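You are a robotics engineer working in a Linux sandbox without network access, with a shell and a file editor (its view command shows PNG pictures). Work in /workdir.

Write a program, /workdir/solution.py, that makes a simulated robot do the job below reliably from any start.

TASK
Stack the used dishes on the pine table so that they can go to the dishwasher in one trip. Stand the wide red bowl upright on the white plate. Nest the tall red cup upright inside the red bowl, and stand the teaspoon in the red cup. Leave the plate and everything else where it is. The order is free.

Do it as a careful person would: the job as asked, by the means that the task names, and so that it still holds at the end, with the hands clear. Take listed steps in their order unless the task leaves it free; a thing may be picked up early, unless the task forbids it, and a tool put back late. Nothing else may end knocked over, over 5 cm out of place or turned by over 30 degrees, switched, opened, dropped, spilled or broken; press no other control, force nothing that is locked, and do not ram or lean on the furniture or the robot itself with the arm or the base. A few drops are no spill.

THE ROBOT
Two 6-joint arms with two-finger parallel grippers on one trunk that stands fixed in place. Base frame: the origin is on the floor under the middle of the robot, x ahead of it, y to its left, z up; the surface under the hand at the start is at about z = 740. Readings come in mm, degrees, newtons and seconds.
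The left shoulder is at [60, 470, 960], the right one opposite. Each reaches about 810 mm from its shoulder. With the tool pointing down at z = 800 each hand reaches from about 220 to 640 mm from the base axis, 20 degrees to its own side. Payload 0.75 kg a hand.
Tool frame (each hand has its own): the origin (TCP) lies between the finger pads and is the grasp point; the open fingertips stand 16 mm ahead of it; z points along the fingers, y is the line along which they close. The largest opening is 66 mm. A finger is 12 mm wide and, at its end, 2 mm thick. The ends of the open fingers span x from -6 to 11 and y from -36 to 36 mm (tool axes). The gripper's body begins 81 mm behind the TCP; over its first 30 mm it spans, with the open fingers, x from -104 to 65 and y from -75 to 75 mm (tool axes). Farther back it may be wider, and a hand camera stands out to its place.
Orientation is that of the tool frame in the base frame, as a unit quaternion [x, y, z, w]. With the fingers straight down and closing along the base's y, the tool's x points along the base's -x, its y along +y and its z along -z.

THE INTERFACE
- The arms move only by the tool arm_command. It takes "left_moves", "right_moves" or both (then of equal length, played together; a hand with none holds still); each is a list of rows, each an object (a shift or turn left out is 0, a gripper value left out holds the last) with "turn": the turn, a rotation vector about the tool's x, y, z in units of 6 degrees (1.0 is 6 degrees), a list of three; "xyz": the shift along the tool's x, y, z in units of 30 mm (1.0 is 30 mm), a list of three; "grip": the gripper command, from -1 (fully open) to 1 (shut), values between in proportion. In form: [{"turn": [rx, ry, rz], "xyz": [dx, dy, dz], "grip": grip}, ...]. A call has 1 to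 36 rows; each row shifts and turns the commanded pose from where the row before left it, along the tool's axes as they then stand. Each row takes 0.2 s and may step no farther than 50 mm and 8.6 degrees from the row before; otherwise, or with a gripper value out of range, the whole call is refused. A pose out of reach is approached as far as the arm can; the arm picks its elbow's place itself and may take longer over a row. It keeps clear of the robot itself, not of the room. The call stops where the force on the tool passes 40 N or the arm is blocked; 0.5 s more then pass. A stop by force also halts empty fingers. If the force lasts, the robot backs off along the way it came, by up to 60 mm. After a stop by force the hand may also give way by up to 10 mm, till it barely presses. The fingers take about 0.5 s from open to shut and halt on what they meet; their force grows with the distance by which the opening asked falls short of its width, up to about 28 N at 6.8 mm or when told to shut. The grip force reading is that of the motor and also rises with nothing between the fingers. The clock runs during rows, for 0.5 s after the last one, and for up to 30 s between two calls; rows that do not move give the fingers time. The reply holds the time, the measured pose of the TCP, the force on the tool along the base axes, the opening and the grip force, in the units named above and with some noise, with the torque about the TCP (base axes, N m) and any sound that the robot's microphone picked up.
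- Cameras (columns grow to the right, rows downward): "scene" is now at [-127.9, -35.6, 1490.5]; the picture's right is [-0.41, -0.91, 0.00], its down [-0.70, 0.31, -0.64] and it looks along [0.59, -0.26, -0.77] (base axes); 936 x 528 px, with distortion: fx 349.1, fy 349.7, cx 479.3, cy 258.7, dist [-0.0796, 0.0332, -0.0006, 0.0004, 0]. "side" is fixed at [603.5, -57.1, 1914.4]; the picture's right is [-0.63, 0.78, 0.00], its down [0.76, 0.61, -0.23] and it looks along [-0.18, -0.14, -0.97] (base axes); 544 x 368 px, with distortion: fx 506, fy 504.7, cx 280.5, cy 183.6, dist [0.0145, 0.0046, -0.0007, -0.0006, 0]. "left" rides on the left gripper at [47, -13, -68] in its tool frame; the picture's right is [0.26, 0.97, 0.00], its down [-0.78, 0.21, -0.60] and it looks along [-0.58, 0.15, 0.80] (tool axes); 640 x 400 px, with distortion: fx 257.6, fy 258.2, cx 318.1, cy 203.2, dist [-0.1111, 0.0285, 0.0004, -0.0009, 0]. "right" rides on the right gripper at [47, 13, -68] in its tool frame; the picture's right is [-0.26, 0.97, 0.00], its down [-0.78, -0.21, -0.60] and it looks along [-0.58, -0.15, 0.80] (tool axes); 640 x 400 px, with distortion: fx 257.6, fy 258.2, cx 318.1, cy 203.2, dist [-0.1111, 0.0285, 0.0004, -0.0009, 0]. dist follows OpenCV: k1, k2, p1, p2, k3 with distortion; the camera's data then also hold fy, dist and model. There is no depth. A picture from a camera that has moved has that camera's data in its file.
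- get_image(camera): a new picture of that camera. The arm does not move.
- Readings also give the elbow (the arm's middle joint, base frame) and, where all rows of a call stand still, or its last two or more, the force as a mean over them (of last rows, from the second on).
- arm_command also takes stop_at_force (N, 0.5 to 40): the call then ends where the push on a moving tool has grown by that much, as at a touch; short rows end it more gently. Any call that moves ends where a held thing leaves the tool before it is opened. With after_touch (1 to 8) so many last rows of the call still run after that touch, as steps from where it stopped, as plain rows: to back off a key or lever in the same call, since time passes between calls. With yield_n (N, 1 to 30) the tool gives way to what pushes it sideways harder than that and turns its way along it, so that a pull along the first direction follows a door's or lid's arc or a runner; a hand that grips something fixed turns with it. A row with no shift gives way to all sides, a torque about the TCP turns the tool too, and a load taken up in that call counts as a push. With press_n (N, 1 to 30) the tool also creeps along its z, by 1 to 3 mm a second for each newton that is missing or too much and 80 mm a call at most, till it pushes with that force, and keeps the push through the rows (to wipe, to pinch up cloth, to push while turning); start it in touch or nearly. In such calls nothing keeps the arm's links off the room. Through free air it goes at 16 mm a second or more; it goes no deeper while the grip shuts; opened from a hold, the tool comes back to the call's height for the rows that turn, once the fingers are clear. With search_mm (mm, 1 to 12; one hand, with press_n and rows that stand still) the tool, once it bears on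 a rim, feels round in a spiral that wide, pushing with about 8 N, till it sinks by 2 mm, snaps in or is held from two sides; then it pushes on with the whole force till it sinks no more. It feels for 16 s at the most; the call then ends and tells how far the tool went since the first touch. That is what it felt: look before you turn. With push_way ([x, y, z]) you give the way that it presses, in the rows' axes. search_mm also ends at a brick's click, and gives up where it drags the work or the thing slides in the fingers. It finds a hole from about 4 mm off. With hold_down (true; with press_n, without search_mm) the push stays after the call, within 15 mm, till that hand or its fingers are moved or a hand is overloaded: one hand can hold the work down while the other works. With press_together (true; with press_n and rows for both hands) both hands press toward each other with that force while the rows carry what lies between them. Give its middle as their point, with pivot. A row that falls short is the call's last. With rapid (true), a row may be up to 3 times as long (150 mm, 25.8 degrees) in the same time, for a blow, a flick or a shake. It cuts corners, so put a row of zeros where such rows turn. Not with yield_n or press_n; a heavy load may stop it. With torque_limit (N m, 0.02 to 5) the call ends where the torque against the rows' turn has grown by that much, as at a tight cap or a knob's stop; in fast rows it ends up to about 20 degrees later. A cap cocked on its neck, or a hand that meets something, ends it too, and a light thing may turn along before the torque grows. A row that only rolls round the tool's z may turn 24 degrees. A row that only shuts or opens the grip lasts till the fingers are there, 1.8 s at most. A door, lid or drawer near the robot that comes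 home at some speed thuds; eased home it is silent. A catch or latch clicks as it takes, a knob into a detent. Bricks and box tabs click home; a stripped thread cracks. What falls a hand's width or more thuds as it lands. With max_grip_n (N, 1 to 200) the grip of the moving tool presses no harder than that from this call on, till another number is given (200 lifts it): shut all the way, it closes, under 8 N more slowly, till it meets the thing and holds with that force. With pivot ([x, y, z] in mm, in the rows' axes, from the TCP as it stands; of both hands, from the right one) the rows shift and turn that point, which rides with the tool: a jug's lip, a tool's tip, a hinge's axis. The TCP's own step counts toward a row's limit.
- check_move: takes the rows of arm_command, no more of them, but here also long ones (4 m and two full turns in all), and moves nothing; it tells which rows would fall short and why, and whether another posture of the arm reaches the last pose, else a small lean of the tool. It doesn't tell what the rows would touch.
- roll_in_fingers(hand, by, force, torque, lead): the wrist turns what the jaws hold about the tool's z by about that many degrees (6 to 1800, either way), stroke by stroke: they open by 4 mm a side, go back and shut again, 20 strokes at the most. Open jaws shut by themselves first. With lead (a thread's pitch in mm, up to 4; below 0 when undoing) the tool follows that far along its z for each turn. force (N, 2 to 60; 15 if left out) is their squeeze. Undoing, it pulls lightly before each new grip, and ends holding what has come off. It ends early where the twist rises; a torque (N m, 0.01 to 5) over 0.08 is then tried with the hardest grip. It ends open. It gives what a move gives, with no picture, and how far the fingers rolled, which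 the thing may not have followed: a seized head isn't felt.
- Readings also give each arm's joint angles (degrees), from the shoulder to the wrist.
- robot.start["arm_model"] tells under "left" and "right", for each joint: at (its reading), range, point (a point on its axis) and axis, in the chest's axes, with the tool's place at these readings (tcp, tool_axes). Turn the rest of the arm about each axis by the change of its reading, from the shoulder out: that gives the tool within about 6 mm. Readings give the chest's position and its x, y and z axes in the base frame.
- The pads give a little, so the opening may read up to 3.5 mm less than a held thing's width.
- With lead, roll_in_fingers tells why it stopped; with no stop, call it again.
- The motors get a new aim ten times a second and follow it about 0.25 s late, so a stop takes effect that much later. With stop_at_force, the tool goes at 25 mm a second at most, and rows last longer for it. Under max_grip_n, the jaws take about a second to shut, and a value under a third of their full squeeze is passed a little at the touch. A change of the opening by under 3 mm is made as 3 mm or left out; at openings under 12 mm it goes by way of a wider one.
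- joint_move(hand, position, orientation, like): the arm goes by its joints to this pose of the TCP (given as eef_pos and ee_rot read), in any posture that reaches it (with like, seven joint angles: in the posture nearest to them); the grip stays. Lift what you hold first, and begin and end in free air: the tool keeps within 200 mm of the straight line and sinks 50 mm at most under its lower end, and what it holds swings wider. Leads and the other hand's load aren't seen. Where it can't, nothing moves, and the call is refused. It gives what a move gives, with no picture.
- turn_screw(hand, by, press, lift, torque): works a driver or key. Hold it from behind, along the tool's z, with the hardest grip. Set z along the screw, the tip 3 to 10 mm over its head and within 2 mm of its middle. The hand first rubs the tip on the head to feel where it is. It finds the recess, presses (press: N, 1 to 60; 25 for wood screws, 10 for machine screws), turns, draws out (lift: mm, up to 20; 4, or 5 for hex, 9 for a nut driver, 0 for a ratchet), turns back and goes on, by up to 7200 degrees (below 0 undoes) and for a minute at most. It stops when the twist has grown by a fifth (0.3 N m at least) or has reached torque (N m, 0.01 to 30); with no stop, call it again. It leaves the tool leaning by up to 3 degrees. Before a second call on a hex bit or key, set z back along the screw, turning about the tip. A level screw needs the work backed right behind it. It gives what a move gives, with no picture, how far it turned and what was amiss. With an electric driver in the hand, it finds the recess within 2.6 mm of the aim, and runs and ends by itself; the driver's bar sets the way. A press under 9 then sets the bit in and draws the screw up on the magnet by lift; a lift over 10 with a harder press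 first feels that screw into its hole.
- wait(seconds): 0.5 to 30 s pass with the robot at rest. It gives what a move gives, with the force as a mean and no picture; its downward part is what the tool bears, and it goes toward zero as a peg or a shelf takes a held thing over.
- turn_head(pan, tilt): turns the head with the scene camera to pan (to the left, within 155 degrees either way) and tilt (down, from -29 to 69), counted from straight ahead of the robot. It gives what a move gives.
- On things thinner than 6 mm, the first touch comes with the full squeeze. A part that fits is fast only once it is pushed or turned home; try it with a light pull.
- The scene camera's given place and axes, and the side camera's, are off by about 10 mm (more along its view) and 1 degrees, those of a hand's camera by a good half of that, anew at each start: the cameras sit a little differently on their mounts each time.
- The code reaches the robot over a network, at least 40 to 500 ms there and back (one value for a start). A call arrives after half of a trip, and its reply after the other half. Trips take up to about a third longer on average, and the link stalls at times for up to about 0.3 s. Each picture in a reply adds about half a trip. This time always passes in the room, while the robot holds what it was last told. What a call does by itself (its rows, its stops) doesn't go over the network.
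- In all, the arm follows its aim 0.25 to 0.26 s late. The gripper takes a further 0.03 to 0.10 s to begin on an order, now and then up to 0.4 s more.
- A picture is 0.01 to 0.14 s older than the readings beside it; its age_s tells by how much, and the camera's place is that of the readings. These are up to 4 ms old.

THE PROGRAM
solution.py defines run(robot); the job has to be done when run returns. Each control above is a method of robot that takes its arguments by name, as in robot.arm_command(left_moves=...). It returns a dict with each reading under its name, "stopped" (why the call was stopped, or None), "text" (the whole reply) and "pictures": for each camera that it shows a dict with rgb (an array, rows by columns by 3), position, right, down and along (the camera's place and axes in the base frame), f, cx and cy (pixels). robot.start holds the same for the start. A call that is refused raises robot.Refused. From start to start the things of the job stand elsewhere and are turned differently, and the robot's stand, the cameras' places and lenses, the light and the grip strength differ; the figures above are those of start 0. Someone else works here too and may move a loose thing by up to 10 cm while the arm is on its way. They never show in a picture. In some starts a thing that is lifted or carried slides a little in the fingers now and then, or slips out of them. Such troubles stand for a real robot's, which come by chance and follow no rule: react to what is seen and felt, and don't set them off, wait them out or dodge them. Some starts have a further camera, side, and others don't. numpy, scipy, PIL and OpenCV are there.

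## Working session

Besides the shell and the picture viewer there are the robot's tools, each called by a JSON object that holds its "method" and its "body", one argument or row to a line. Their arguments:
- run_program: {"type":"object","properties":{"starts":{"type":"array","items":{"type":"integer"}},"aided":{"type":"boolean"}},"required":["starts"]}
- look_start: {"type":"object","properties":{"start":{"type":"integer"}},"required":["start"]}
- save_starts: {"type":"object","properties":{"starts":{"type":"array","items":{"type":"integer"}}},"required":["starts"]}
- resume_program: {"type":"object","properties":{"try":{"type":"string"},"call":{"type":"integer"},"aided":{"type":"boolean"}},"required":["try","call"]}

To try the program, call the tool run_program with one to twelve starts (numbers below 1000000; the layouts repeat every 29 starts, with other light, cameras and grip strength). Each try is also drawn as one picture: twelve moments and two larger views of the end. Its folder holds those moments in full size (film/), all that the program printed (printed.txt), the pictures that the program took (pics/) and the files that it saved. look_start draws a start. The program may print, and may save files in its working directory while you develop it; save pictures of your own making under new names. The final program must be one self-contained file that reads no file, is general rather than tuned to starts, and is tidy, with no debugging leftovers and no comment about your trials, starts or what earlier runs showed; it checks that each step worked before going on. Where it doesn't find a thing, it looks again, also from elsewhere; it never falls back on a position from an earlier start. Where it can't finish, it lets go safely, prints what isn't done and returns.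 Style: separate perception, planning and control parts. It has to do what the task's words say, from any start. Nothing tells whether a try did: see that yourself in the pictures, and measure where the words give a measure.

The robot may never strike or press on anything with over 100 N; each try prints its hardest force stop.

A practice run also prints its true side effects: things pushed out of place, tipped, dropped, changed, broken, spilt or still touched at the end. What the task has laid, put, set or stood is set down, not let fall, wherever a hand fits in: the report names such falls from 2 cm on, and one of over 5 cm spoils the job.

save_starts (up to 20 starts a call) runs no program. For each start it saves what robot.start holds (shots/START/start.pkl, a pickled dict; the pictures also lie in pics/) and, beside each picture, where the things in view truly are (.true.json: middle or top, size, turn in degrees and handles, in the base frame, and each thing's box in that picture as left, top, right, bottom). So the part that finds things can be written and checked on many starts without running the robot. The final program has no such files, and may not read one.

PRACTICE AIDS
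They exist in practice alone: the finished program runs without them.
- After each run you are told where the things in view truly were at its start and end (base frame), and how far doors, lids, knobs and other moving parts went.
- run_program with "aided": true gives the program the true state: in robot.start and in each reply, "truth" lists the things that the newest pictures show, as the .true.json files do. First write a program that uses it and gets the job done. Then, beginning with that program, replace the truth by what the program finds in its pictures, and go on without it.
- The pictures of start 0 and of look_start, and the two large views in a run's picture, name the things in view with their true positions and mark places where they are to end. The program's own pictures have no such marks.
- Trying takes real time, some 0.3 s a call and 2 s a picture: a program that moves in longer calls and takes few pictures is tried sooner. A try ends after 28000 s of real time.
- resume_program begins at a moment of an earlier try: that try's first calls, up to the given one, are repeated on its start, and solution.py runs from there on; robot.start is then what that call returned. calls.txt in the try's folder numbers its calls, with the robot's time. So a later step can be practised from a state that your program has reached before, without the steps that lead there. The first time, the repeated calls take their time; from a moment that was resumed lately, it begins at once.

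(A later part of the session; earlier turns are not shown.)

```bash
cd /workdir && cat brief.sh; for s in 55 31 57; do echo; echo == $s; grep -E "FORCED|TROUBLE|grip 0|touch|move_|put_aside|spoon \['l[0-9]*'\] 0\.[5-9]" runs/040_start$s/out.txt | cut -c1-170; done
```

```text
#!/bin/bash
# ./brief.sh RUN : compact log
for d in runs/$1*; do echo "== $d"; grep -E "TROUBLE|PRINT|grip 0|touch|held|spoon \[|within|move_|real time|Error|put_aside" $d/out.txt | grep -v "PRINT Trying" | cut -c1-${2:-190}; done

== 55
[  30.1] move_dish bowl
[  30.1] FORCED bowl (np.float64(11.753919250797622), np.float64(16.0))
[  47.1]    right grip 0 -> 2.3 29.4 [ 640.4 -167.8  810.9] F [-11.7, -7.0, 4.9]
[  65.2]    touch [375.7 -16.8 821.8] [-7.9, -15.8, 8.6] tips 805.8
[  65.2] TROUBLE the bowl is not in sight
[  65.2] put_aside
[  82.5]    touch [ 394.1 -192.4  813.8] [-0.6, 2.0, 9.8] tips 798.0
[  96.0] move_dish bowl
[  96.0] FORCED bowl (np.float64(22.257523505873046), np.float64(16.0))
[ 104.4] TROUBLE the bowl has moved
[ 111.8] move_dish bowl
[ 111.8] FORCED bowl (np.float64(22.323967219284853), np.float64(16.0))
[ 126.2]    right grip 0 -> 2.0 28.8 [ 474.4 -149.8  811.6] F [-6.4, -9.4, 5.1]
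[ 140.8]    touch [376.4 -24.6 820.7] [0.5, 2.8, 8.5] tips 805.0
[ 156.9] move_dish cup
[ 156.9] FORCED cup (np.float64(25.0), np.float64(0.8284271247461845))
[ 172.9]    right grip 0 -> 6.2 28.9 [ 522.7 -297.9  884.6] F [5.6, -1.2, 6.8]
[ 211.4] move_spoon
[ 221.7]    spoon ['l81'] 0.63 [671.5 205.8 747. ] yaw 95 z 742 err[ 1.5 -8.2  0. ] T(95.0, 0, [740.0, 754.0])
[ 225.2]    spoon ['l82'] 0.65 [672.  206.3 747. ] yaw 96 z 742 err[ 2.  -7.7  0. ] T(95.0, 0, [740.0, 754.0])
[ 230.0]    touch [670.6 203.4 756.6] [-15.6, 6.4, 7.9] tips 743.3
[ 231.9]    left grip 0 -> 2.0 28.5 [670.5 203.3 757.2] F [11.8, -3.2, 2.5]
[ 233.3] TROUBLE the left hand has no good grip
[ 242.1] move_spoon
[ 252.4]    spoon ['l86'] 0.58 [680.  208.2 747. ] yaw 114 z 742 err[ 4.  -8.8  0. ] T(113.0, 13, [737.0, 758.0])
[ 255.8]    spoon ['l87'] 0.55 [679.3 208.2 747. ] yaw 114 z 742 err[ 3.3 -8.8  0. ] T(113.0, 13, [737.0, 758.0])
[ 259.9]    touch [679.4 206.8 756.3] [-18.3, 7.0, 9.6] tips 743.0
[ 262.1]    left grip 0 -> 2.0 29.1 [680.  207.7 756.8] F [-11.1, 3.4, 3.7]
[ 263.5] TROUBLE the left hand has no good grip
[ 272.1] move_spoon
[ 282.2]    spoon ['l91'] 0.60 [683.7 212.9 747. ] yaw 110 z 742 err[ 2.7 -8.1  0. ] T(109.0, 13, [737.0, 758.0])
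[ 286.4]    spoon ['l92'] 0.60 [683.5 214.4 747. ] yaw 111 z 742 err[ 2.5 -6.6  0. ] T(109.0, 13, [737.0, 758.0])
[ 292.1]    touch [682.4 213.2 761.3] [2.7, 0.3, 9.4] tips 743.3
[ 294.0]    left grip 0 -> 5.5 29.4 [681.2 213.  760.3] F [-19.7, 6.7, 5.6]
[ 310.7]    right grip 0 -> 1.6 29.2 [613.    8.1 944.3] F [-5.8, -6.5, 3.1]

== 31
[  29.3] move_dish bowl
[  29.3] FORCED bowl (np.float64(17.771229158524207), np.float64(16.0))
[  48.7]    right grip 0 -> 2.1 32.8 [ 535.7 -103.9  810.7] F [-4.2, -5.2, 4.0]
[  66.0]    touch [298.6 -64.2 827.5] [-1.2, -1.1, 7.7] tips 811.7
[  84.0] move_dish cup
[  84.0] FORCED cup (np.float64(25.0), np.float64(0.8284271247461845))
[ 102.2]    right grip 0 -> 5.9 33.3 [ 509.3 -211.4  885.3] F [2.8, 2.6, 6.7]
[ 124.5] TROUBLE the bowl is not in sight
[ 124.5] put_aside
[ 145.8]    touch [497.4 -47.9 886. ] [12.8, 21.8, 4.5] tips 873.6
[ 161.9] move_dish cup
[ 161.9] FORCED cup (np.float64(25.0), np.float64(0.8284271247461845))
[ 180.1]    right grip 0 -> 5.7 33.0 [458.7 -94.1 885.5] F [-2.4, -0.7, 4.4]
[ 217.0] move_spoon
[ 232.0]    spoon ['l76'] 0.57 [280.2  65.3 747. ] yaw 87 z 742 err[ 3.2 -6.7  0. ] T(88.0, 0, [740.0, 754.0])
[ 237.1]    spoon ['l77'] 0.53 [280.2  66.1 747. ] yaw 87 z 742 err[ 3.2 -5.9  0. ] T(88.0, 0, [740.0, 754.0])
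[ 241.7]    touch [280.7  67.5 756.9] [-2.9, 6.9, 9.8] tips 742.5
[ 243.9]    left grip 0 -> 1.9 33.6 [280.9  67.8 757.4] F [2.0, -5.1, 0.2]
[ 245.0] TROUBLE the left hand has no good grip
[ 252.6] move_spoon
[ 266.3]    spoon ['l81'] 0.60 [268.5  67.7 747. ] yaw 88 z 742 err[ 3.5 -7.3  0. ] T(90.0, 18, [736.0, 759.0])
[ 270.2]    spoon ['l82'] 0.58 [268.5  67.5 747. ] yaw 87 z 742 err[ 3.5 -7.5  0. ] T(90.0, 18, [736.0, 759.0])
[ 274.6]    touch [270.1  66.5 757.4] [-3.6, 6.6, 10.8] tips 742.2
[ 276.8]    left grip 0 -> 1.9 33.6 [269.9  68.3 757.1] F [-0.4, -2.9, 2.9]
[ 277.9] TROUBLE the left hand has no good grip
[ 284.9] move_spoon
[ 307.5]    touch [253.3  64.  759.9] [-2.7, 5.0, 11.7] tips 741.7
[ 309.8]    left grip 0 -> 1.7 32.8 [253.7  64.6 759.9] F [2.4, -4.4, 1.9]
[ 310.9] TROUBLE the left hand has no good grip
[ 317.2] move_spoon
[ 331.2]    spoon ['l91'] 0.56 [247.   78.4 747. ] yaw 75 z 742 err[ 3.  -8.6  0. ] T(74.0, 13, [737.0, 758.0])
[ 335.3]    spoon ['l92'] 0.56 [247.8  81.4 747. ] yaw 74 z 742 err[ 3.8 -5.6  0. ] T(74.0, 13, [737.0, 758.0])
[ 340.0]    touch [248.3  80.1 756.7] [-0.3, 2.2, 10.3] tips 743.3
[ 342.3]    left grip 0 -> 1.9 32.8 [247.7  81.7 756.2] F [1.0, -2.0, 0.4]
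[ 343.5] TROUBLE the left hand has no good grip
[ 351.1] move_spoon
[ 365.3]    spoon ['l96'] 0.52 [233.3  84.2 747. ] yaw 72 z 742 err[ 3.3 -8.8  0. ] T(73.0, 18, [736.0, 759.0])
[ 374.3]    touch [235.2  82.2 762.7] [-2.2, 5.3, 10.8] tips 742.9
[ 376.5]    left grip 0 -> 1.9 32.9 [233.3  82.  762.1] F [1.7, -0.9, 1.6]
[ 377.6] TROUBLE the left hand has no good grip
[ 386.0] move_spoon
[ 399.4]    spoon ['l101'] 0.55 [234.6  84.5 747. ] yaw 57 z 742 err[ 3.6 -6.5  0. ] T(56.0, 13, [737.0, 758.0])
[ 407.1]    touch [235.5  86.6 760.1] [-5.8, 10.6, 10.6] tips 742.2
[ 409.3]    left grip 0 -> 1.9 33.1 [235.1  86.5 760.3] F [-2.2, 3.1, 1.4]
[ 410.4] TROUBLE the left hand has no good grip
[ 418.1] move_spoon
[ 438.1]    touch [235.2  83.8 758.9] [-9.1, 11.5, 9.9] tips 742.6
[ 440.2]    left grip 0 -> 4.8 32.7 [236.4  83.9 759.5] F [-7.6, 8.9, 2.7]
[ 442.4] TROUBLE the left arm stopped: stopped in row 5 (left hand): the held thing left the tool; the commanded pose is now the measured one
[ 442.4] put_aside
[ 451.6]    touch [291.  159.5 760.2] [0.3, -0.3, 5.3] tips 745.7

== 57
[  35.0] move_dish bowl
[  35.0] FORCED bowl (np.float64(10.926602253878126), np.float64(16.0))
[  56.3]    left grip 0 -> 1.9 31.9 [590.9 210.6 811.9] F [-8.2, 4.4, 5.6]
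[  76.6]    touch [311.1  90.6 823.6] [1.5, 0.6, 10.1] tips 807.7
[  94.4] move_dish cup
[  94.4] FORCED cup (np.float64(25.0), np.float64(0.8284271247461845))
[ 114.2]    right grip 0 -> 5.5 31.7 [ 547.2 -126.9  886.4] F [0.0, -1.3, 4.3]
[ 164.5] move_spoon
[ 175.3] TROUBLE the spoon does not lie as it seemed to
[ 179.2] move_spoon
[ 200.6]    touch [233.9 296.6 764. ] [-3.7, 3.4, 13.1] tips 742.5
[ 203.2]    left grip 0 -> 1.9 32.2 [232.9 296.8 764.4] F [0.7, -0.8, 0.2]
[ 204.5] TROUBLE the left hand has no good grip
[ 211.0] move_spoon
[ 231.1]    touch [242.4 298.5 763.2] [-5.3, 3.4, 10.1] tips 742.7
[ 233.7]    left grip 0 -> 1.9 32.3 [241.5 299.  763.7] F [-4.4, 2.6, 1.4]
[ 234.9] TROUBLE the left hand has no good grip
[ 241.2] move_spoon
[ 251.8]    spoon ['l65'] 0.51 [240.5 298.3 747. ] yaw -68 z 742 err[ 6.5 -0.7  0. ] T(-66.0, 18, [736.0, 759.0])
[ 261.9]    touch [241.7 298.5 761. ] [-6.6, 5.5, 14.4] tips 743.2
[ 264.6]    left grip 0 -> 1.9 31.4 [241.6 298.1 761.5] F [-0.7, 0.1, -0.3]
[ 265.8] TROUBLE the left hand has no good grip
[ 272.0] move_spoon
[ 283.3]    spoon ['l70'] 0.51 [244.3 304.1 747. ] yaw -54 z 742 err[6.3 1.1 0. ] T(-52.0, 18, [736.0, 759.0])
[ 293.3]    touch [244.  304.9 758.9] [-1.0, 2.5, 10.7] tips 743.6
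[ 296.0]    left grip 0 -> 5.2 31.9 [243.3 306.  759.1] F [-4.8, 3.5, 2.9]
[ 301.1] TROUBLE the left arm stopped: stopped in row 5 (left hand): the held thing left the tool; the commanded pose is now the measured one
[ 301.1] put_aside
[ 309.5]    touch [290.9 320.5 759.7] [-7.8, 5.7, 7.1] tips 746.3
[ 320.6] move_spoon
[ 330.6] TROUBLE the left arm stopped: out of reach
[ 334.7] move_aside cup
[ 334.7] FORCED cup (np.float64(25.0), np.float64(0.8284271247461845))
[ 334.7] FORCED cup (np.float64(7.4542437192605355), np.float64(-2.8280343694676446))
[ 334.7] FORCED cup (np.float64(23.95495780857231), np.float64(0.8284271247461845))
[ 334.7] FORCED cup (np.float64(21.06845550510647), np.float64(0.8284271247461845))
[ 334.7] FORCED cup (np.float64(22.86879380925982), np.float64(0.8284271247461845))
[ 334.7] FORCED cup (np.float64(16.651425032418953), np.float64(0.8284271247461845))
[ 334.7] FORCED cup (np.float64(25.0), np.float64(0.8284271247461845))
[ 334.7] FORCED cup (np.float64(25.0), np.float64(0.8284271247461845))
[ 334.7] FORCED cup (np.float64(21.710247946515707), np.float64(0.8284271247461845))
[ 334.7] FORCED cup (np.float64(25.0), np.float64(0.8284271247461845))
[ 334.7] FORCED cup (np.float64(13.910668530457514), np.float64(0.8284271247461845))
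[ 334.7] FORCED cup (np.float64(17.31842711644778), np.float64(0.8284271247461561))
[ 334.7] FORCED cup (np.float64(14.356820728608142), np.float64(0.8284271247461845))
[ 334.7] FORCED cup (np.float64(25.0), np.float64(0.8284271247461845))
[ 334.7] FORCED cup (np.float64(15.26308137043467), np.float64(0.8284271247461845))
[ 334.7] FORCED cup (np.float64(25.0), np.float64(0.8284271247461845))
[ 334.7] FORCED cup (np.float64(24.755274088812328), np.float64(0.8284271247461845))
[ 334.7] FORCED cup (np.float64(20.790688885507038), np.float64(0.8284271247461845))
[ 334.7] FORCED cup (np.float64(25.0), np.float64(0.8284271247461845))
[ 334.7] FORCED cup (np.float64(25.0), np.float64(0.8284271247461845))
[ 334.7] FORCED cup (np.float64(20.668797045631685), np.float64(0.8284271247461845))
[ 334.7] FORCED cup (np.float64(15.468263603430856), np.float64(0.8284271247461845))
[ 334.7] FORCED cup (np.float64(25.0), np.float64(0.8284271247461561))
[ 334.7] FORCED cup (np.float64(20.292437016457967), np.float64(0.8284271247461845))
[ 334.7] FORCED cup (np.float64(24.196776048928875), np.float64(0.8284271247461845))
[ 334.7] FORCED cup (np.float64(20.385297602538998), np.float64(0.8284271247461845))
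[ 334.7] FORCED cup (np.float64(25.0), np.float64(0.8284271247461845))
[ 334.7] FORCED cup (np.float64(25.0), np.float64(0.8284271247461845))
[ 334.7] FORCED cup (np.float64(25.0), np.float64(0.8284271247461845))
[ 334.7] FORCED cup (np.float64(25.0), np.float64(0.8284271247461845))
[ 334.7] FORCED cup (np.float64(24.586941941822545), np.float64(0.8284271247461845))
[ 334.7] FORCED cup (np.float64(23.469369926533936), np.float64(0.8284271247461845))
[ 334.7] FORCED cup (np.float64(25.0), np.float64(0.8284271247461561))
[ 334.7] FORCED cup (np.float64(17.47499488044633), np.float64(0.8284271247461845))
[ 334.7] FORCED cup (np.float64(25.0), np.float64(0.8284271247461845))
[ 334.7] FORCED cup (np.float64(20.897192317903702), np.float64(0.8284271247461845))
[ 334.7] FORCED cup (np.float64(25.0), np.float64(0.8284271247461561))
[ 334.7] FORCED cup (np.float64(25.0), np.float64(0.8284271247461845))
[ 334.7] FORCED cup (np.float64(24.494407371801437), np.float64(0.8284271247461845))
[ 334.7] FORCED cup (np.float64(25.0), np.float64(0.8284271247461845))
[ 359.9]    right grip 0 -> 6.7 32.2 [326.7   2.9 910.4] F [-0.3, 2.3, 2.2]
[ 379.8]    touch [ 522.  -184.3  886.7] [-0.3, 1.2, 9.1] tips 873.2
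[ 399.6] move_aside bowl
[ 399.6] FORCED bowl (np.float64(22.775654940480457), np.float64(16.0))
[ 399.6] FORCED bowl (np.float64(9.459518392273047), np.float64(16.0))
[ 399.6] FORCED bowl (np.float64(13.450228222382371), np.float64(15.999999999999986))
[ 399.6] FORCED bowl (np.float64(9.459518392273047), np.float64(16.0))
[ 399.6] FORCED bowl (np.float64(13.861709170229851), np.float64(16.0))
[ 399.6] FORCED bowl (np.float64(10.600768883839322), np.float64(16.910496879235552))
[ 399.6] FORCED bowl (np.float64(19.805106797391254), np.float64(16.0))
[ 399.6] FORCED bowl (np.float64(23.953522766015503), np.float64(16.0))
[ 399.6] FORCED bowl (np.float64(25.0), np.float64(16.0))
[ 399.6] FORCED bowl (np.float64(23.525435243826607), np.float64(16.0))
[ 399.6] FORCED bowl (np.float64(24.050798426144688), np.float64(16.0))
[ 399.6] FORCED bowl (np.float64(24.32776920333869), np.float64(16.910496879235552))
[ 399.6] FORCED bowl (np.float64(16.615584337435003), np.float64(16.0))
[ 399.6] FORCED bowl (np.float64(10.32199179765167), np.float64(16.910496879235552))
[ 399.6] FORCED bowl (np.float64(17.136184557860872), np.float64(16.0))
[ 399.6] FORCED bowl (np.float64(16.265759226855707), np.float64(16.910496879235552))
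[ 399.6] FORCED bowl (np.float64(15.03327518258574), np.float64(16.0))
[ 399.6] FORCED bowl (np.float64(10.32199179765167), np.float64(16.910496879235538))
[ 399.6] FORCED bowl (np.float64(24.238822920587474), np.float64(16.0))
[ 399.6] FORCED bowl (np.float64(22.997920484886265), np.float64(16.910496879235552))
[ 399.6] FORCED bowl (np.float64(25.0), np.float64(16.0))
[ 399.6] FORCED bowl (np.float64(22.997920484886265), np.float64(16.910496879235552))
[ 399.6] FORCED bowl (np.float64(23.527865840733888), np.float64(16.0))
[ 399.6] FORCED bowl (np.float64(10.32199179765167), np.float64(16.910496879235552))
[ 399.6] FORCED bowl (np.float64(18.094781201990642), np.float64(16.910496879235552))
[ 399.6] FORCED bowl (np.float64(25.0), np.float64(16.0))
[ 399.6] FORCED bowl (np.float64(25.0), np.float64(16.0))
[ 399.6] FORCED bowl (np.float64(25.0), np.float64(15.999999999999986))
[ 399.6] FORCED bowl (np.float64(25.0), np.float64(16.0))
[ 399.6] FORCED bowl (np.float64(23.157349702061282), np.float64(15.999999999999986))
[ 399.6] FORCED bowl (np.float64(24.68220448366447), np.float64(16.0))
[ 399.6] FORCED bowl (np.float64(25.0), np.float64(16.0))
[ 399.6] FORCED bowl (np.float64(9.418667496683241), np.float64(16.0))
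[ 399.6] FORCED bowl (np.float64(21.259882640677553), np.float64(16.910496879235552))
[ 399.6] FORCED bowl (np.float64(20.420961270373077), np.float64(16.0))
[ 399.6] FORCED bowl (np.float64(25.0), np.float64(16.910496879235552))
[ 399.6] FORCED bowl (np.float64(20.932083375615548), np.float64(16.0))
[ 399.6] FORCED bowl (np.float64(25.0), np.float64(16.0))
[ 399.6] FORCED bowl (np.float64(15.248220185269808), np.float64(16.910496879235552))
[ 399.6] FORCED bowl (np.float64(15.402876580936507), np.float64(16.0))
[ 424.5]    left grip 0 -> 1.9 32.1 [361.2  65.9 819.1] F [-6.3, 4.0, 4.6]
[ 443.2]    touch [577.7 218.6 824.2] [4.2, -0.4, 8.8] tips 808.5
[ 461.2] move_dish bowl
[ 461.2] FORCED bowl (np.float64(17.511298142749922), np.float64(16.0))
[ 482.3]    left grip 0 -> 3.0 31.9 [564.9 208.6 812.5] F [-11.2, 2.6, 5.6]
[ 508.1]    touch [317.5  93.  825. ] [0.3, 0.3, 10.3] tips 808.8
```

```bash
cd /workdir && awk '{t=substr($0,2,6)+0} t>=50 && t<=70' runs/040_start55/out.txt | cut -c1-260; echo; awk '{t=substr($0,2,6)+0} t>=82 && t<=105' runs/040_start55/out.txt | grep -E "fit|TROUB" | cut -c1-260; echo; awk '{t=substr($0,2,6)+0} t>=104 && t<=126' runs/040_start31/out.txt | grep -E "fit|TROUB"| cut -c1-300; grep -n "^def find_dishes" -A62 src/p2_perception.py
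```

```text
[  54.3]       r pace20 at [376.9 -22.2 875.6] off [ 6.4 -4.  14.6] 1.7deg F [-4.2, -11.2, -1.7] w 2.3
[  54.3]    fit ['s17', 'l18', 'r19'] L  | plate [428.6 -23.5 740.3] t0.1 123/125 err[-0.4 -3.5  0.3] T0 | bowl [435.9 -27.6 804.9] t3.2 174/216 err[-0.5 -4.  -0.7] T3 | cup [ 557.5 -292.7  739.8] t0.0 132/133 err[-0.5 -3.8 -0.2] T0
[  55.9]       r pace10 at [375.4 -21.8 881. ] off [ 1.4 -3.6  2.7] 1.1deg F [-1.2, -0.4, -7.3] w 2.3
[  56.7]       r pace10 at [374.6 -19.  882.8] off [ 0.5 -0.8  4.5] 0.5deg F [-1.7, -3.9, -6.0] w 2.3
[  57.5]       r pace10 at [374.4 -17.4 884.1] off [0.4 0.8 5.7] 0.5deg F [-4.4, -8.1, -3.3] w 2.3
[  58.3]       r pace10 at [375.2 -16.6 884.1] off [1.1 1.6 5.7] 0.7deg F [-4.0, -7.5, -2.2] w 2.3
[  59.1]       r pace10 at [375.4 -16.7 884.2] off [1.4 1.5 5.9] 0.9deg F [-4.5, -7.9, 0.3] w 2.3
[  60.6]       r pace10 at [376.2 -15.1 847.7] off [ 2.2  3.1 12.9] 1.5deg F [1.4, 2.4, 4.9] w 2.3
[  61.6]       r pace10 at [376.1 -18.3 836.7] off [ 2.1 -0.1  1.9] 0.4deg F [1.3, 2.3, 5.9] w 2.3
[  62.4]       r pace10 at [374.9 -18.7 834.8] off [ 0.9 -0.5  0. ] 0.4deg F [0.8, 3.2, 4.6] w 2.3
[  62.4]    fit ['s20', 'l21', 'r22'] L  | plate [428.7 -23.6 740.2] t0.1 107/108 err[-0.3 -3.6  0.2] T0 | bowl [430.3 -25.  758.1] t0.5 135/212 err[ 0.  -3.7 -0.4] T0 | cup [ 557.7 -292.8  739.9] t0.0 147/151 err[-0.4 -3.9 -0.1] T0
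[  62.4] set_dish_down
[  65.2]    touch [375.7 -16.8 821.8] [-7.9, -15.8, 8.6] tips 805.8
[  65.2]    fit ['s23', 'l24', 'r25'] L  | plate [428.8 -23.5 740.2] t0.1 100/101 err[-0.2 -3.5  0.2] T0 | bowl [431.3 -22.9 746.1] t0.6 128/223 err[-0.1 -4.1 -0.4] T0 | cup [ 557.8 -292.9  739.9] t0.0 154/156 err[-0.3 -4.  -0.1] T0
[  65.2]    fit ['s23', 'l24', 'r25'] -  | bowl [431.5 -22.9 746.1] t0.6 130/224 err[ 0.  -4.2 -0.4] T0 | plate [428.9 -23.5 740.1] t0.1 100/101 err[-0.1 -3.5  0.1] T0 | cup [ 557.8 -293.   739.9] t0.0 154/156 err[-0.2 -4.  -0.1] T0
[  65.2]    fit ['s23', 'l24', 'r25'] -  | plate [429.1 -23.2 740.3] t0.1 99/101 err[ 0.1 -3.2  0.3] T0 | cup [ 558.5 -292.7  739.8] t0.0 156/157 err[ 0.5 -3.7 -0.2] T0 | bowl [454.8 -68.9 819.9] t102.5 50/187 err[  2.6 -12.   19.3] T0
[  65.2]    fit ['s23', 'l24', 'r25'] -  | plate [429.  -23.8 740.3] t0.1 102/104 err[-0.  -3.8  0.3] T0 | cup [ 558.1 -293.1  739.8] t0.0 154/156 err[ 0.1 -4.2 -0.2] T0 | bowl [440.4  -4.3 761.6] t14.5 60/206 err[ 3.8  5.1 13.7] T0
[  65.2]    fit ['s23', 'l24', 'r25'] -  | plate [429.  -23.6 740.3] t0.1 102/112 err[-0.  -3.6  0.3] T0 | cup [ 558.2 -293.   739.8] t0.0 155/156 err[ 0.1 -4.  -0.2] T0 | bowl [395.1 -12.7 830.5] t113.4 45/180 err[ 4.9  8.  21.8] T0
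[  65.2]    fit ['s23', 'l24', 'r25'] -  | plate [429.  -23.6 740.3] t0.1 93/99 err[ 0.  -3.6  0.3] T0 | cup [ 558.3 -293.2  739.8] t0.0 155/156 err[ 0.3 -4.2 -0.2] T0 | bowl [423.7 -53.5 824.6] t105.9 41/200 err[ 6.7  6.  21.5] T0
[  65.2]    fit ['s23', 'l24', 'r25'] -  | plate [428.9 -23.5 740.3] t0.1 101/102 err[-0.1 -3.5  0.3] T0 | cup [ 558.  -293.   739.8] t0.0 155/156 err[-0.  -4.1 -0.2] T0 | bowl [431.4 -23.  746.2] t0.6 129/223 err[-0.  -4.2 -0.3] T0
[  65.2] TROUBLE the bowl is not in sight
[  65.2] PRINT Trying again: the bowl is not in sight
[  65.2] withdraw
[  65.2] put_aside
[  69.9]       l pace36 at [ 323.2  424.  1098. ] off [1.9 1.3 1.2] 1.4deg F [11.0, 0.1, 4.6] w 65.9
[  69.9] stand_dish
[  69.9]    fit ['s26', 'l27', 'r28'] L  | plate [429.3 -23.9 740. ] t0.1 113/115 err[ 0.3 -3.9  0. ] T0 | bowl [433.4 -23.1 748.4] t1.1 165/218 err[ 1.8 -4.6  1.8] T1 | cup [ 559.1 -294.4  739.8] t0.0 259/262 err[ 1.1 -5.4 -0.2] T0
[  69.9] carry_dish

[  82.5]    fit ['s32', 'l33', 'r34'] L  | plate [429.2 -23.9 740.3] t0.2 164/164 err[ 0.2 -3.9  0.3] T0 | bowl [ 451.7 -199.3  740.6] t0.7 181/202 err[ 1.1 -4.4  0.1] T2 | cup [ 558.1 -293.5  739.7] t0.0 228/233 err[ 0.1 -4.5 -0.3] T0
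[  96.0]    fit ['s35', 'l36', 'r37'] L  | plate [429.7 -23.7 740.3] t0.2 188/189 err[ 0.6 -3.7  0.3] T0 | bowl [ 452.9 -199.3  739.9] t0.0 375/397 err[ 0.9 -4.3 -0.6] T0 | cup [ 558.7 -293.3  739.8] t0.0 346/351 err[ 0.7 -4.3 -0.2] T0
[ 104.4]    fit ['s38', 'r39'] L  | plate [429.1 -24.1 740. ] t0.1 113/113 err[ 0.1 -4.1  0. ] T0 | bowl [ 467.4 -193.1  740.2] t0.0 116/201 err[-35.6 -20.1  -0.3] T0 | cup [ 557.8 -293.6  739.8] t0.0 202/211 err[-0.1 -4.7 -0.2] T0
[ 104.4]    fit ['s38', 'r39'] -  | plate [429.6 -23.6 740.1] t0.1 115/115 err[ 0.6 -3.6  0.1] T0 | cup [ 558.3 -293.6  740.1] t0.0 222/238 err[ 0.4 -4.6  0.1] T0 | bowl [ 501.9 -178.1  739.8] t0.1 135/216 err[-1.1 -5.1 -0.7] T0
[ 104.4] TROUBLE the bowl has moved

[ 105.5]    fit ['s33', 'l34', 'r35'] L  | plate [ 321.8 -121.5  740.1] t0.0 87/109 err[ 1.8 -6.5  0.1] T0 | bowl [ 322.2 -118.9  746.1] t0.5 216/268 err[ 2.5 -6.2 -0.4] T0 | cup [ 506.  -240.8  758.2] t1.8 134/138 err[ 0.7 -8.6  0.2] T2
[ 110.8]    fit ['s36', 'l37', 'r38'] L  | plate [ 322.4 -121.1  740.1] t0.0 104/116 err[ 2.4 -6.1  0.1] T0 | bowl [ 322.2 -118.6  745.5] t0.8 145/200 err[ 2.8 -5.9 -1. ] T0 | cup [ 325.3 -115.5  877.7] t2.2 164/169 err[ 3.3 -6.1  0.6] T2
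[ 121.3]    fit ['s39', 'l40', 'r41'] L  | plate [ 322.6 -121.   740. ] t0.0 98/105 err[ 2.6 -6.   0. ] T0 | bowl [ 322.5 -117.9  745.5] t0.9 90/148 err[ 3.  -5.4 -1. ] T0 | cup [ 321.7 -122.9  788.2] t0.5 170/177 err[ 2.6 -6.2  0.2] T1
[ 124.5]    fit ['s42', 'l43', 'r44'] L  | plate [ 322.4 -121.1  740.1] t0.0 93/105 err[ 2.4 -6.1  0.1] T0 | bowl [ 322.1 -117.5  745.6] t1.4 83/147 err[ 2.7 -5.3 -0.9] T0 | cup [ 322.7 -117.6  774.3] t0.1 158/160 err[ 2.8 -6.7 -0.7] T0
[ 124.5]    fit ['s42', 'l43', 'r44'] -  | plate [ 322.3 -121.2  740.1] t0.0 91/106 err[ 2.3 -6.2  0.1] T0 | cup [ 324.2 -116.1  774.8] t0.7 125/141 err[ 3.5 -5.7 -0.2] T0 | bowl [ 364.5 -117.6  845.6] t120.9 33/106 err[ 10.  -21.   31.7] T0
[ 124.5]    fit ['s42', 'l43', 'r44'] -  | plate [ 322.4 -121.2  740.1] t0.0 91/98 err[ 2.4 -6.2  0.1] T0 | cup [ 321.8 -118.   774.9] t0.7 102/125 err[ 2.5 -6.5 -0.1] T0 | bowl [ 373.8 -130.3  820.2] t61.2 43/104 err[17.3 -3.5 50.6] T0
[ 124.5]    fit ['s42', 'l43', 'r44'] -  | plate [ 322.2 -121.3  740.1] t0.0 91/103 err[ 2.2 -6.3  0.1] T0 | cup [ 324.2 -115.6  775.2] t1.1 118/120 err[ 3.3 -5.6  0.2] T0 | bowl [ 337.7 -171.5  818.5] t102.1 37/119 err[  9.4 -15.8  18.2] T0
[ 124.5]    fit ['s42', 'l43', 'r44'] -  | plate [ 322.2 -121.4  740.1] t0.0 91/106 err[ 2.2 -6.4  0.1] T0 | cup [ 324.9 -115.3  775. ] t1.3 125/125 err[ 3.7 -5.4 -0. ] T0 | bowl [ 272.7 -107.7  811.4] t70.1 50/122 err[-5.5  6.9 35.6] T0
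[ 124.5]    fit ['s42', 'l43', 'r44'] -  | plate [ 322.5 -121.1  740.1] t0.0 92/104 err[ 2.5 -6.1  0.1] T0 | cup [ 322.8 -117.5  774.3] t0.1 155/158 err[ 2.8 -6.6 -0.7] T0 | bowl [ 322.1 -117.5  745.7] t1.3 85/147 err[ 2.7 -5.3 -0.8] T0
[ 124.5] TROUBLE the bowl is not in sight
433:def find_dishes(rig, views, last, held=None, needed=()):
434-    """The dishes that the views show, given where they were and which one is in a hand.
435-
436-    Each is tried where it should be, then where its colour points, and if it is needed in any other pose.
437-    """
438-    expected = {shape: resting(shape, dish.pose) for shape, dish in last.items()}
439-    if held:
440-        expected[held.shape] = held
441-    found, _ = confirmed(rig, views, expected.values(), True)
442-
443-    guesses = {held.shape: held, **found} if held else dict(found)
444-    for shape in (PLATE, BOWL, CUP):
445-        guess = guesses.get(shape) or guess_dish(views, shape, guesses)
446-        if guess is not None:
447-            guesses[shape] = guess
448-    if len(guesses) > len(found):
449-        unmoved = [expected[shape] if shape in found else guess for shape, guess in guesses.items()]
450-        found.update(confirmed(rig, views, unmoved, not found)[0])
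451-
452-    for shape in [shape for shape in (BOWL, CUP) if shape in needed and shape not in found]:
453-        others = list(found.values())
454-        options = tumbled_guesses(views, shape, others) + ([expected[shape]] if shape in expected else [])
455-        fits = [confirmed(rig, views, others + [option]) for option in options]
456-        dishes, _ = max(fits, key=lambda fit: fit[1].get(shape, 0), default=({}, {}))
457-        if shape in dishes:
458-            found[shape] = dishes[shape]
459-    return {shape: dish if held and shape is held.shape else dish.unspun() for shape, dish in found.items()}
460-
461-
462-# ---- The table and the other things on it --------------------------------------------
463-
464-FLOOR_PLAN = grid(np.arange(170, 1000, 10), span(800, 10), [TABLE_Z]).reshape(83, -1, 3)
465-
466-
467-def witnesses(views, points, dishes):
468-    """For each point: how many views show bare wood behind it, and how many something unknown."""
469-    votes = np.zeros((2,) + points.shape[:-1])
470-    for view in views:
471-        known = np.max([view.maps["robot"], view.maps["red"]] + [view.silhouette(dish, 8) for dish in dishes], 0)
472-        pixels = view.project(points)
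473-        wood = sample(view.maps["wood"], pixels) > 0.5
474-        votes += wood, ~wood & (sample(known, pixels) < 0.3) & view.shows(pixels)
475-    return votes
476-
477-
478-def find_table(wood, unknown):
479-    """For each cell of the floor plan, how far it lies inside the table's edge."""
480-    bare = cv2.morphologyEx(((wood >= 3) & (wood > 2 * unknown)).astype(np.uint8), cv2.MORPH_OPEN, np.ones((5, 5)))
481-    outlines, _ = cv2.findContours(bare, cv2.RETR_EXTERNAL, cv2.CHAIN_APPROX_SIMPLE)
482-    if not outlines:
483-        raise Trouble("the table is not in view")
484-    table = cv2.fillConvexPoly(0 * bare, cv2.convexHull(max(outlines, key=cv2.contourArea)), 1)
485-    return 10 * cv2.distanceTransform(np.pad(table, 1), cv2.DIST_L2, 5)[1:-1, 1:-1]
486-
487-
488-def find_clutter(views, table, dishes):
489-    """Points that fill the other things on the table: what two views show and none sees through."""
490-    cells = FLOOR_PLAN + np.arange(20, 121, 10)[:, None, None, None] * Z
491-    wood, unknown = witnesses(views, cells, dishes)
492-    filled = ((wood == 0) & (unknown >= 2) & (table > 0)).astype(np.uint8)
493-    filled = np.array([cv2.morphologyEx(level, cv2.MORPH_OPEN, np.ones((3, 3))) for level in filled])
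494-    filled[2:] = np.cumprod(filled[2:], 0)  # nothing floats
495-    return cKDTree(cells[filled > 0]) if filled.any() else None
```

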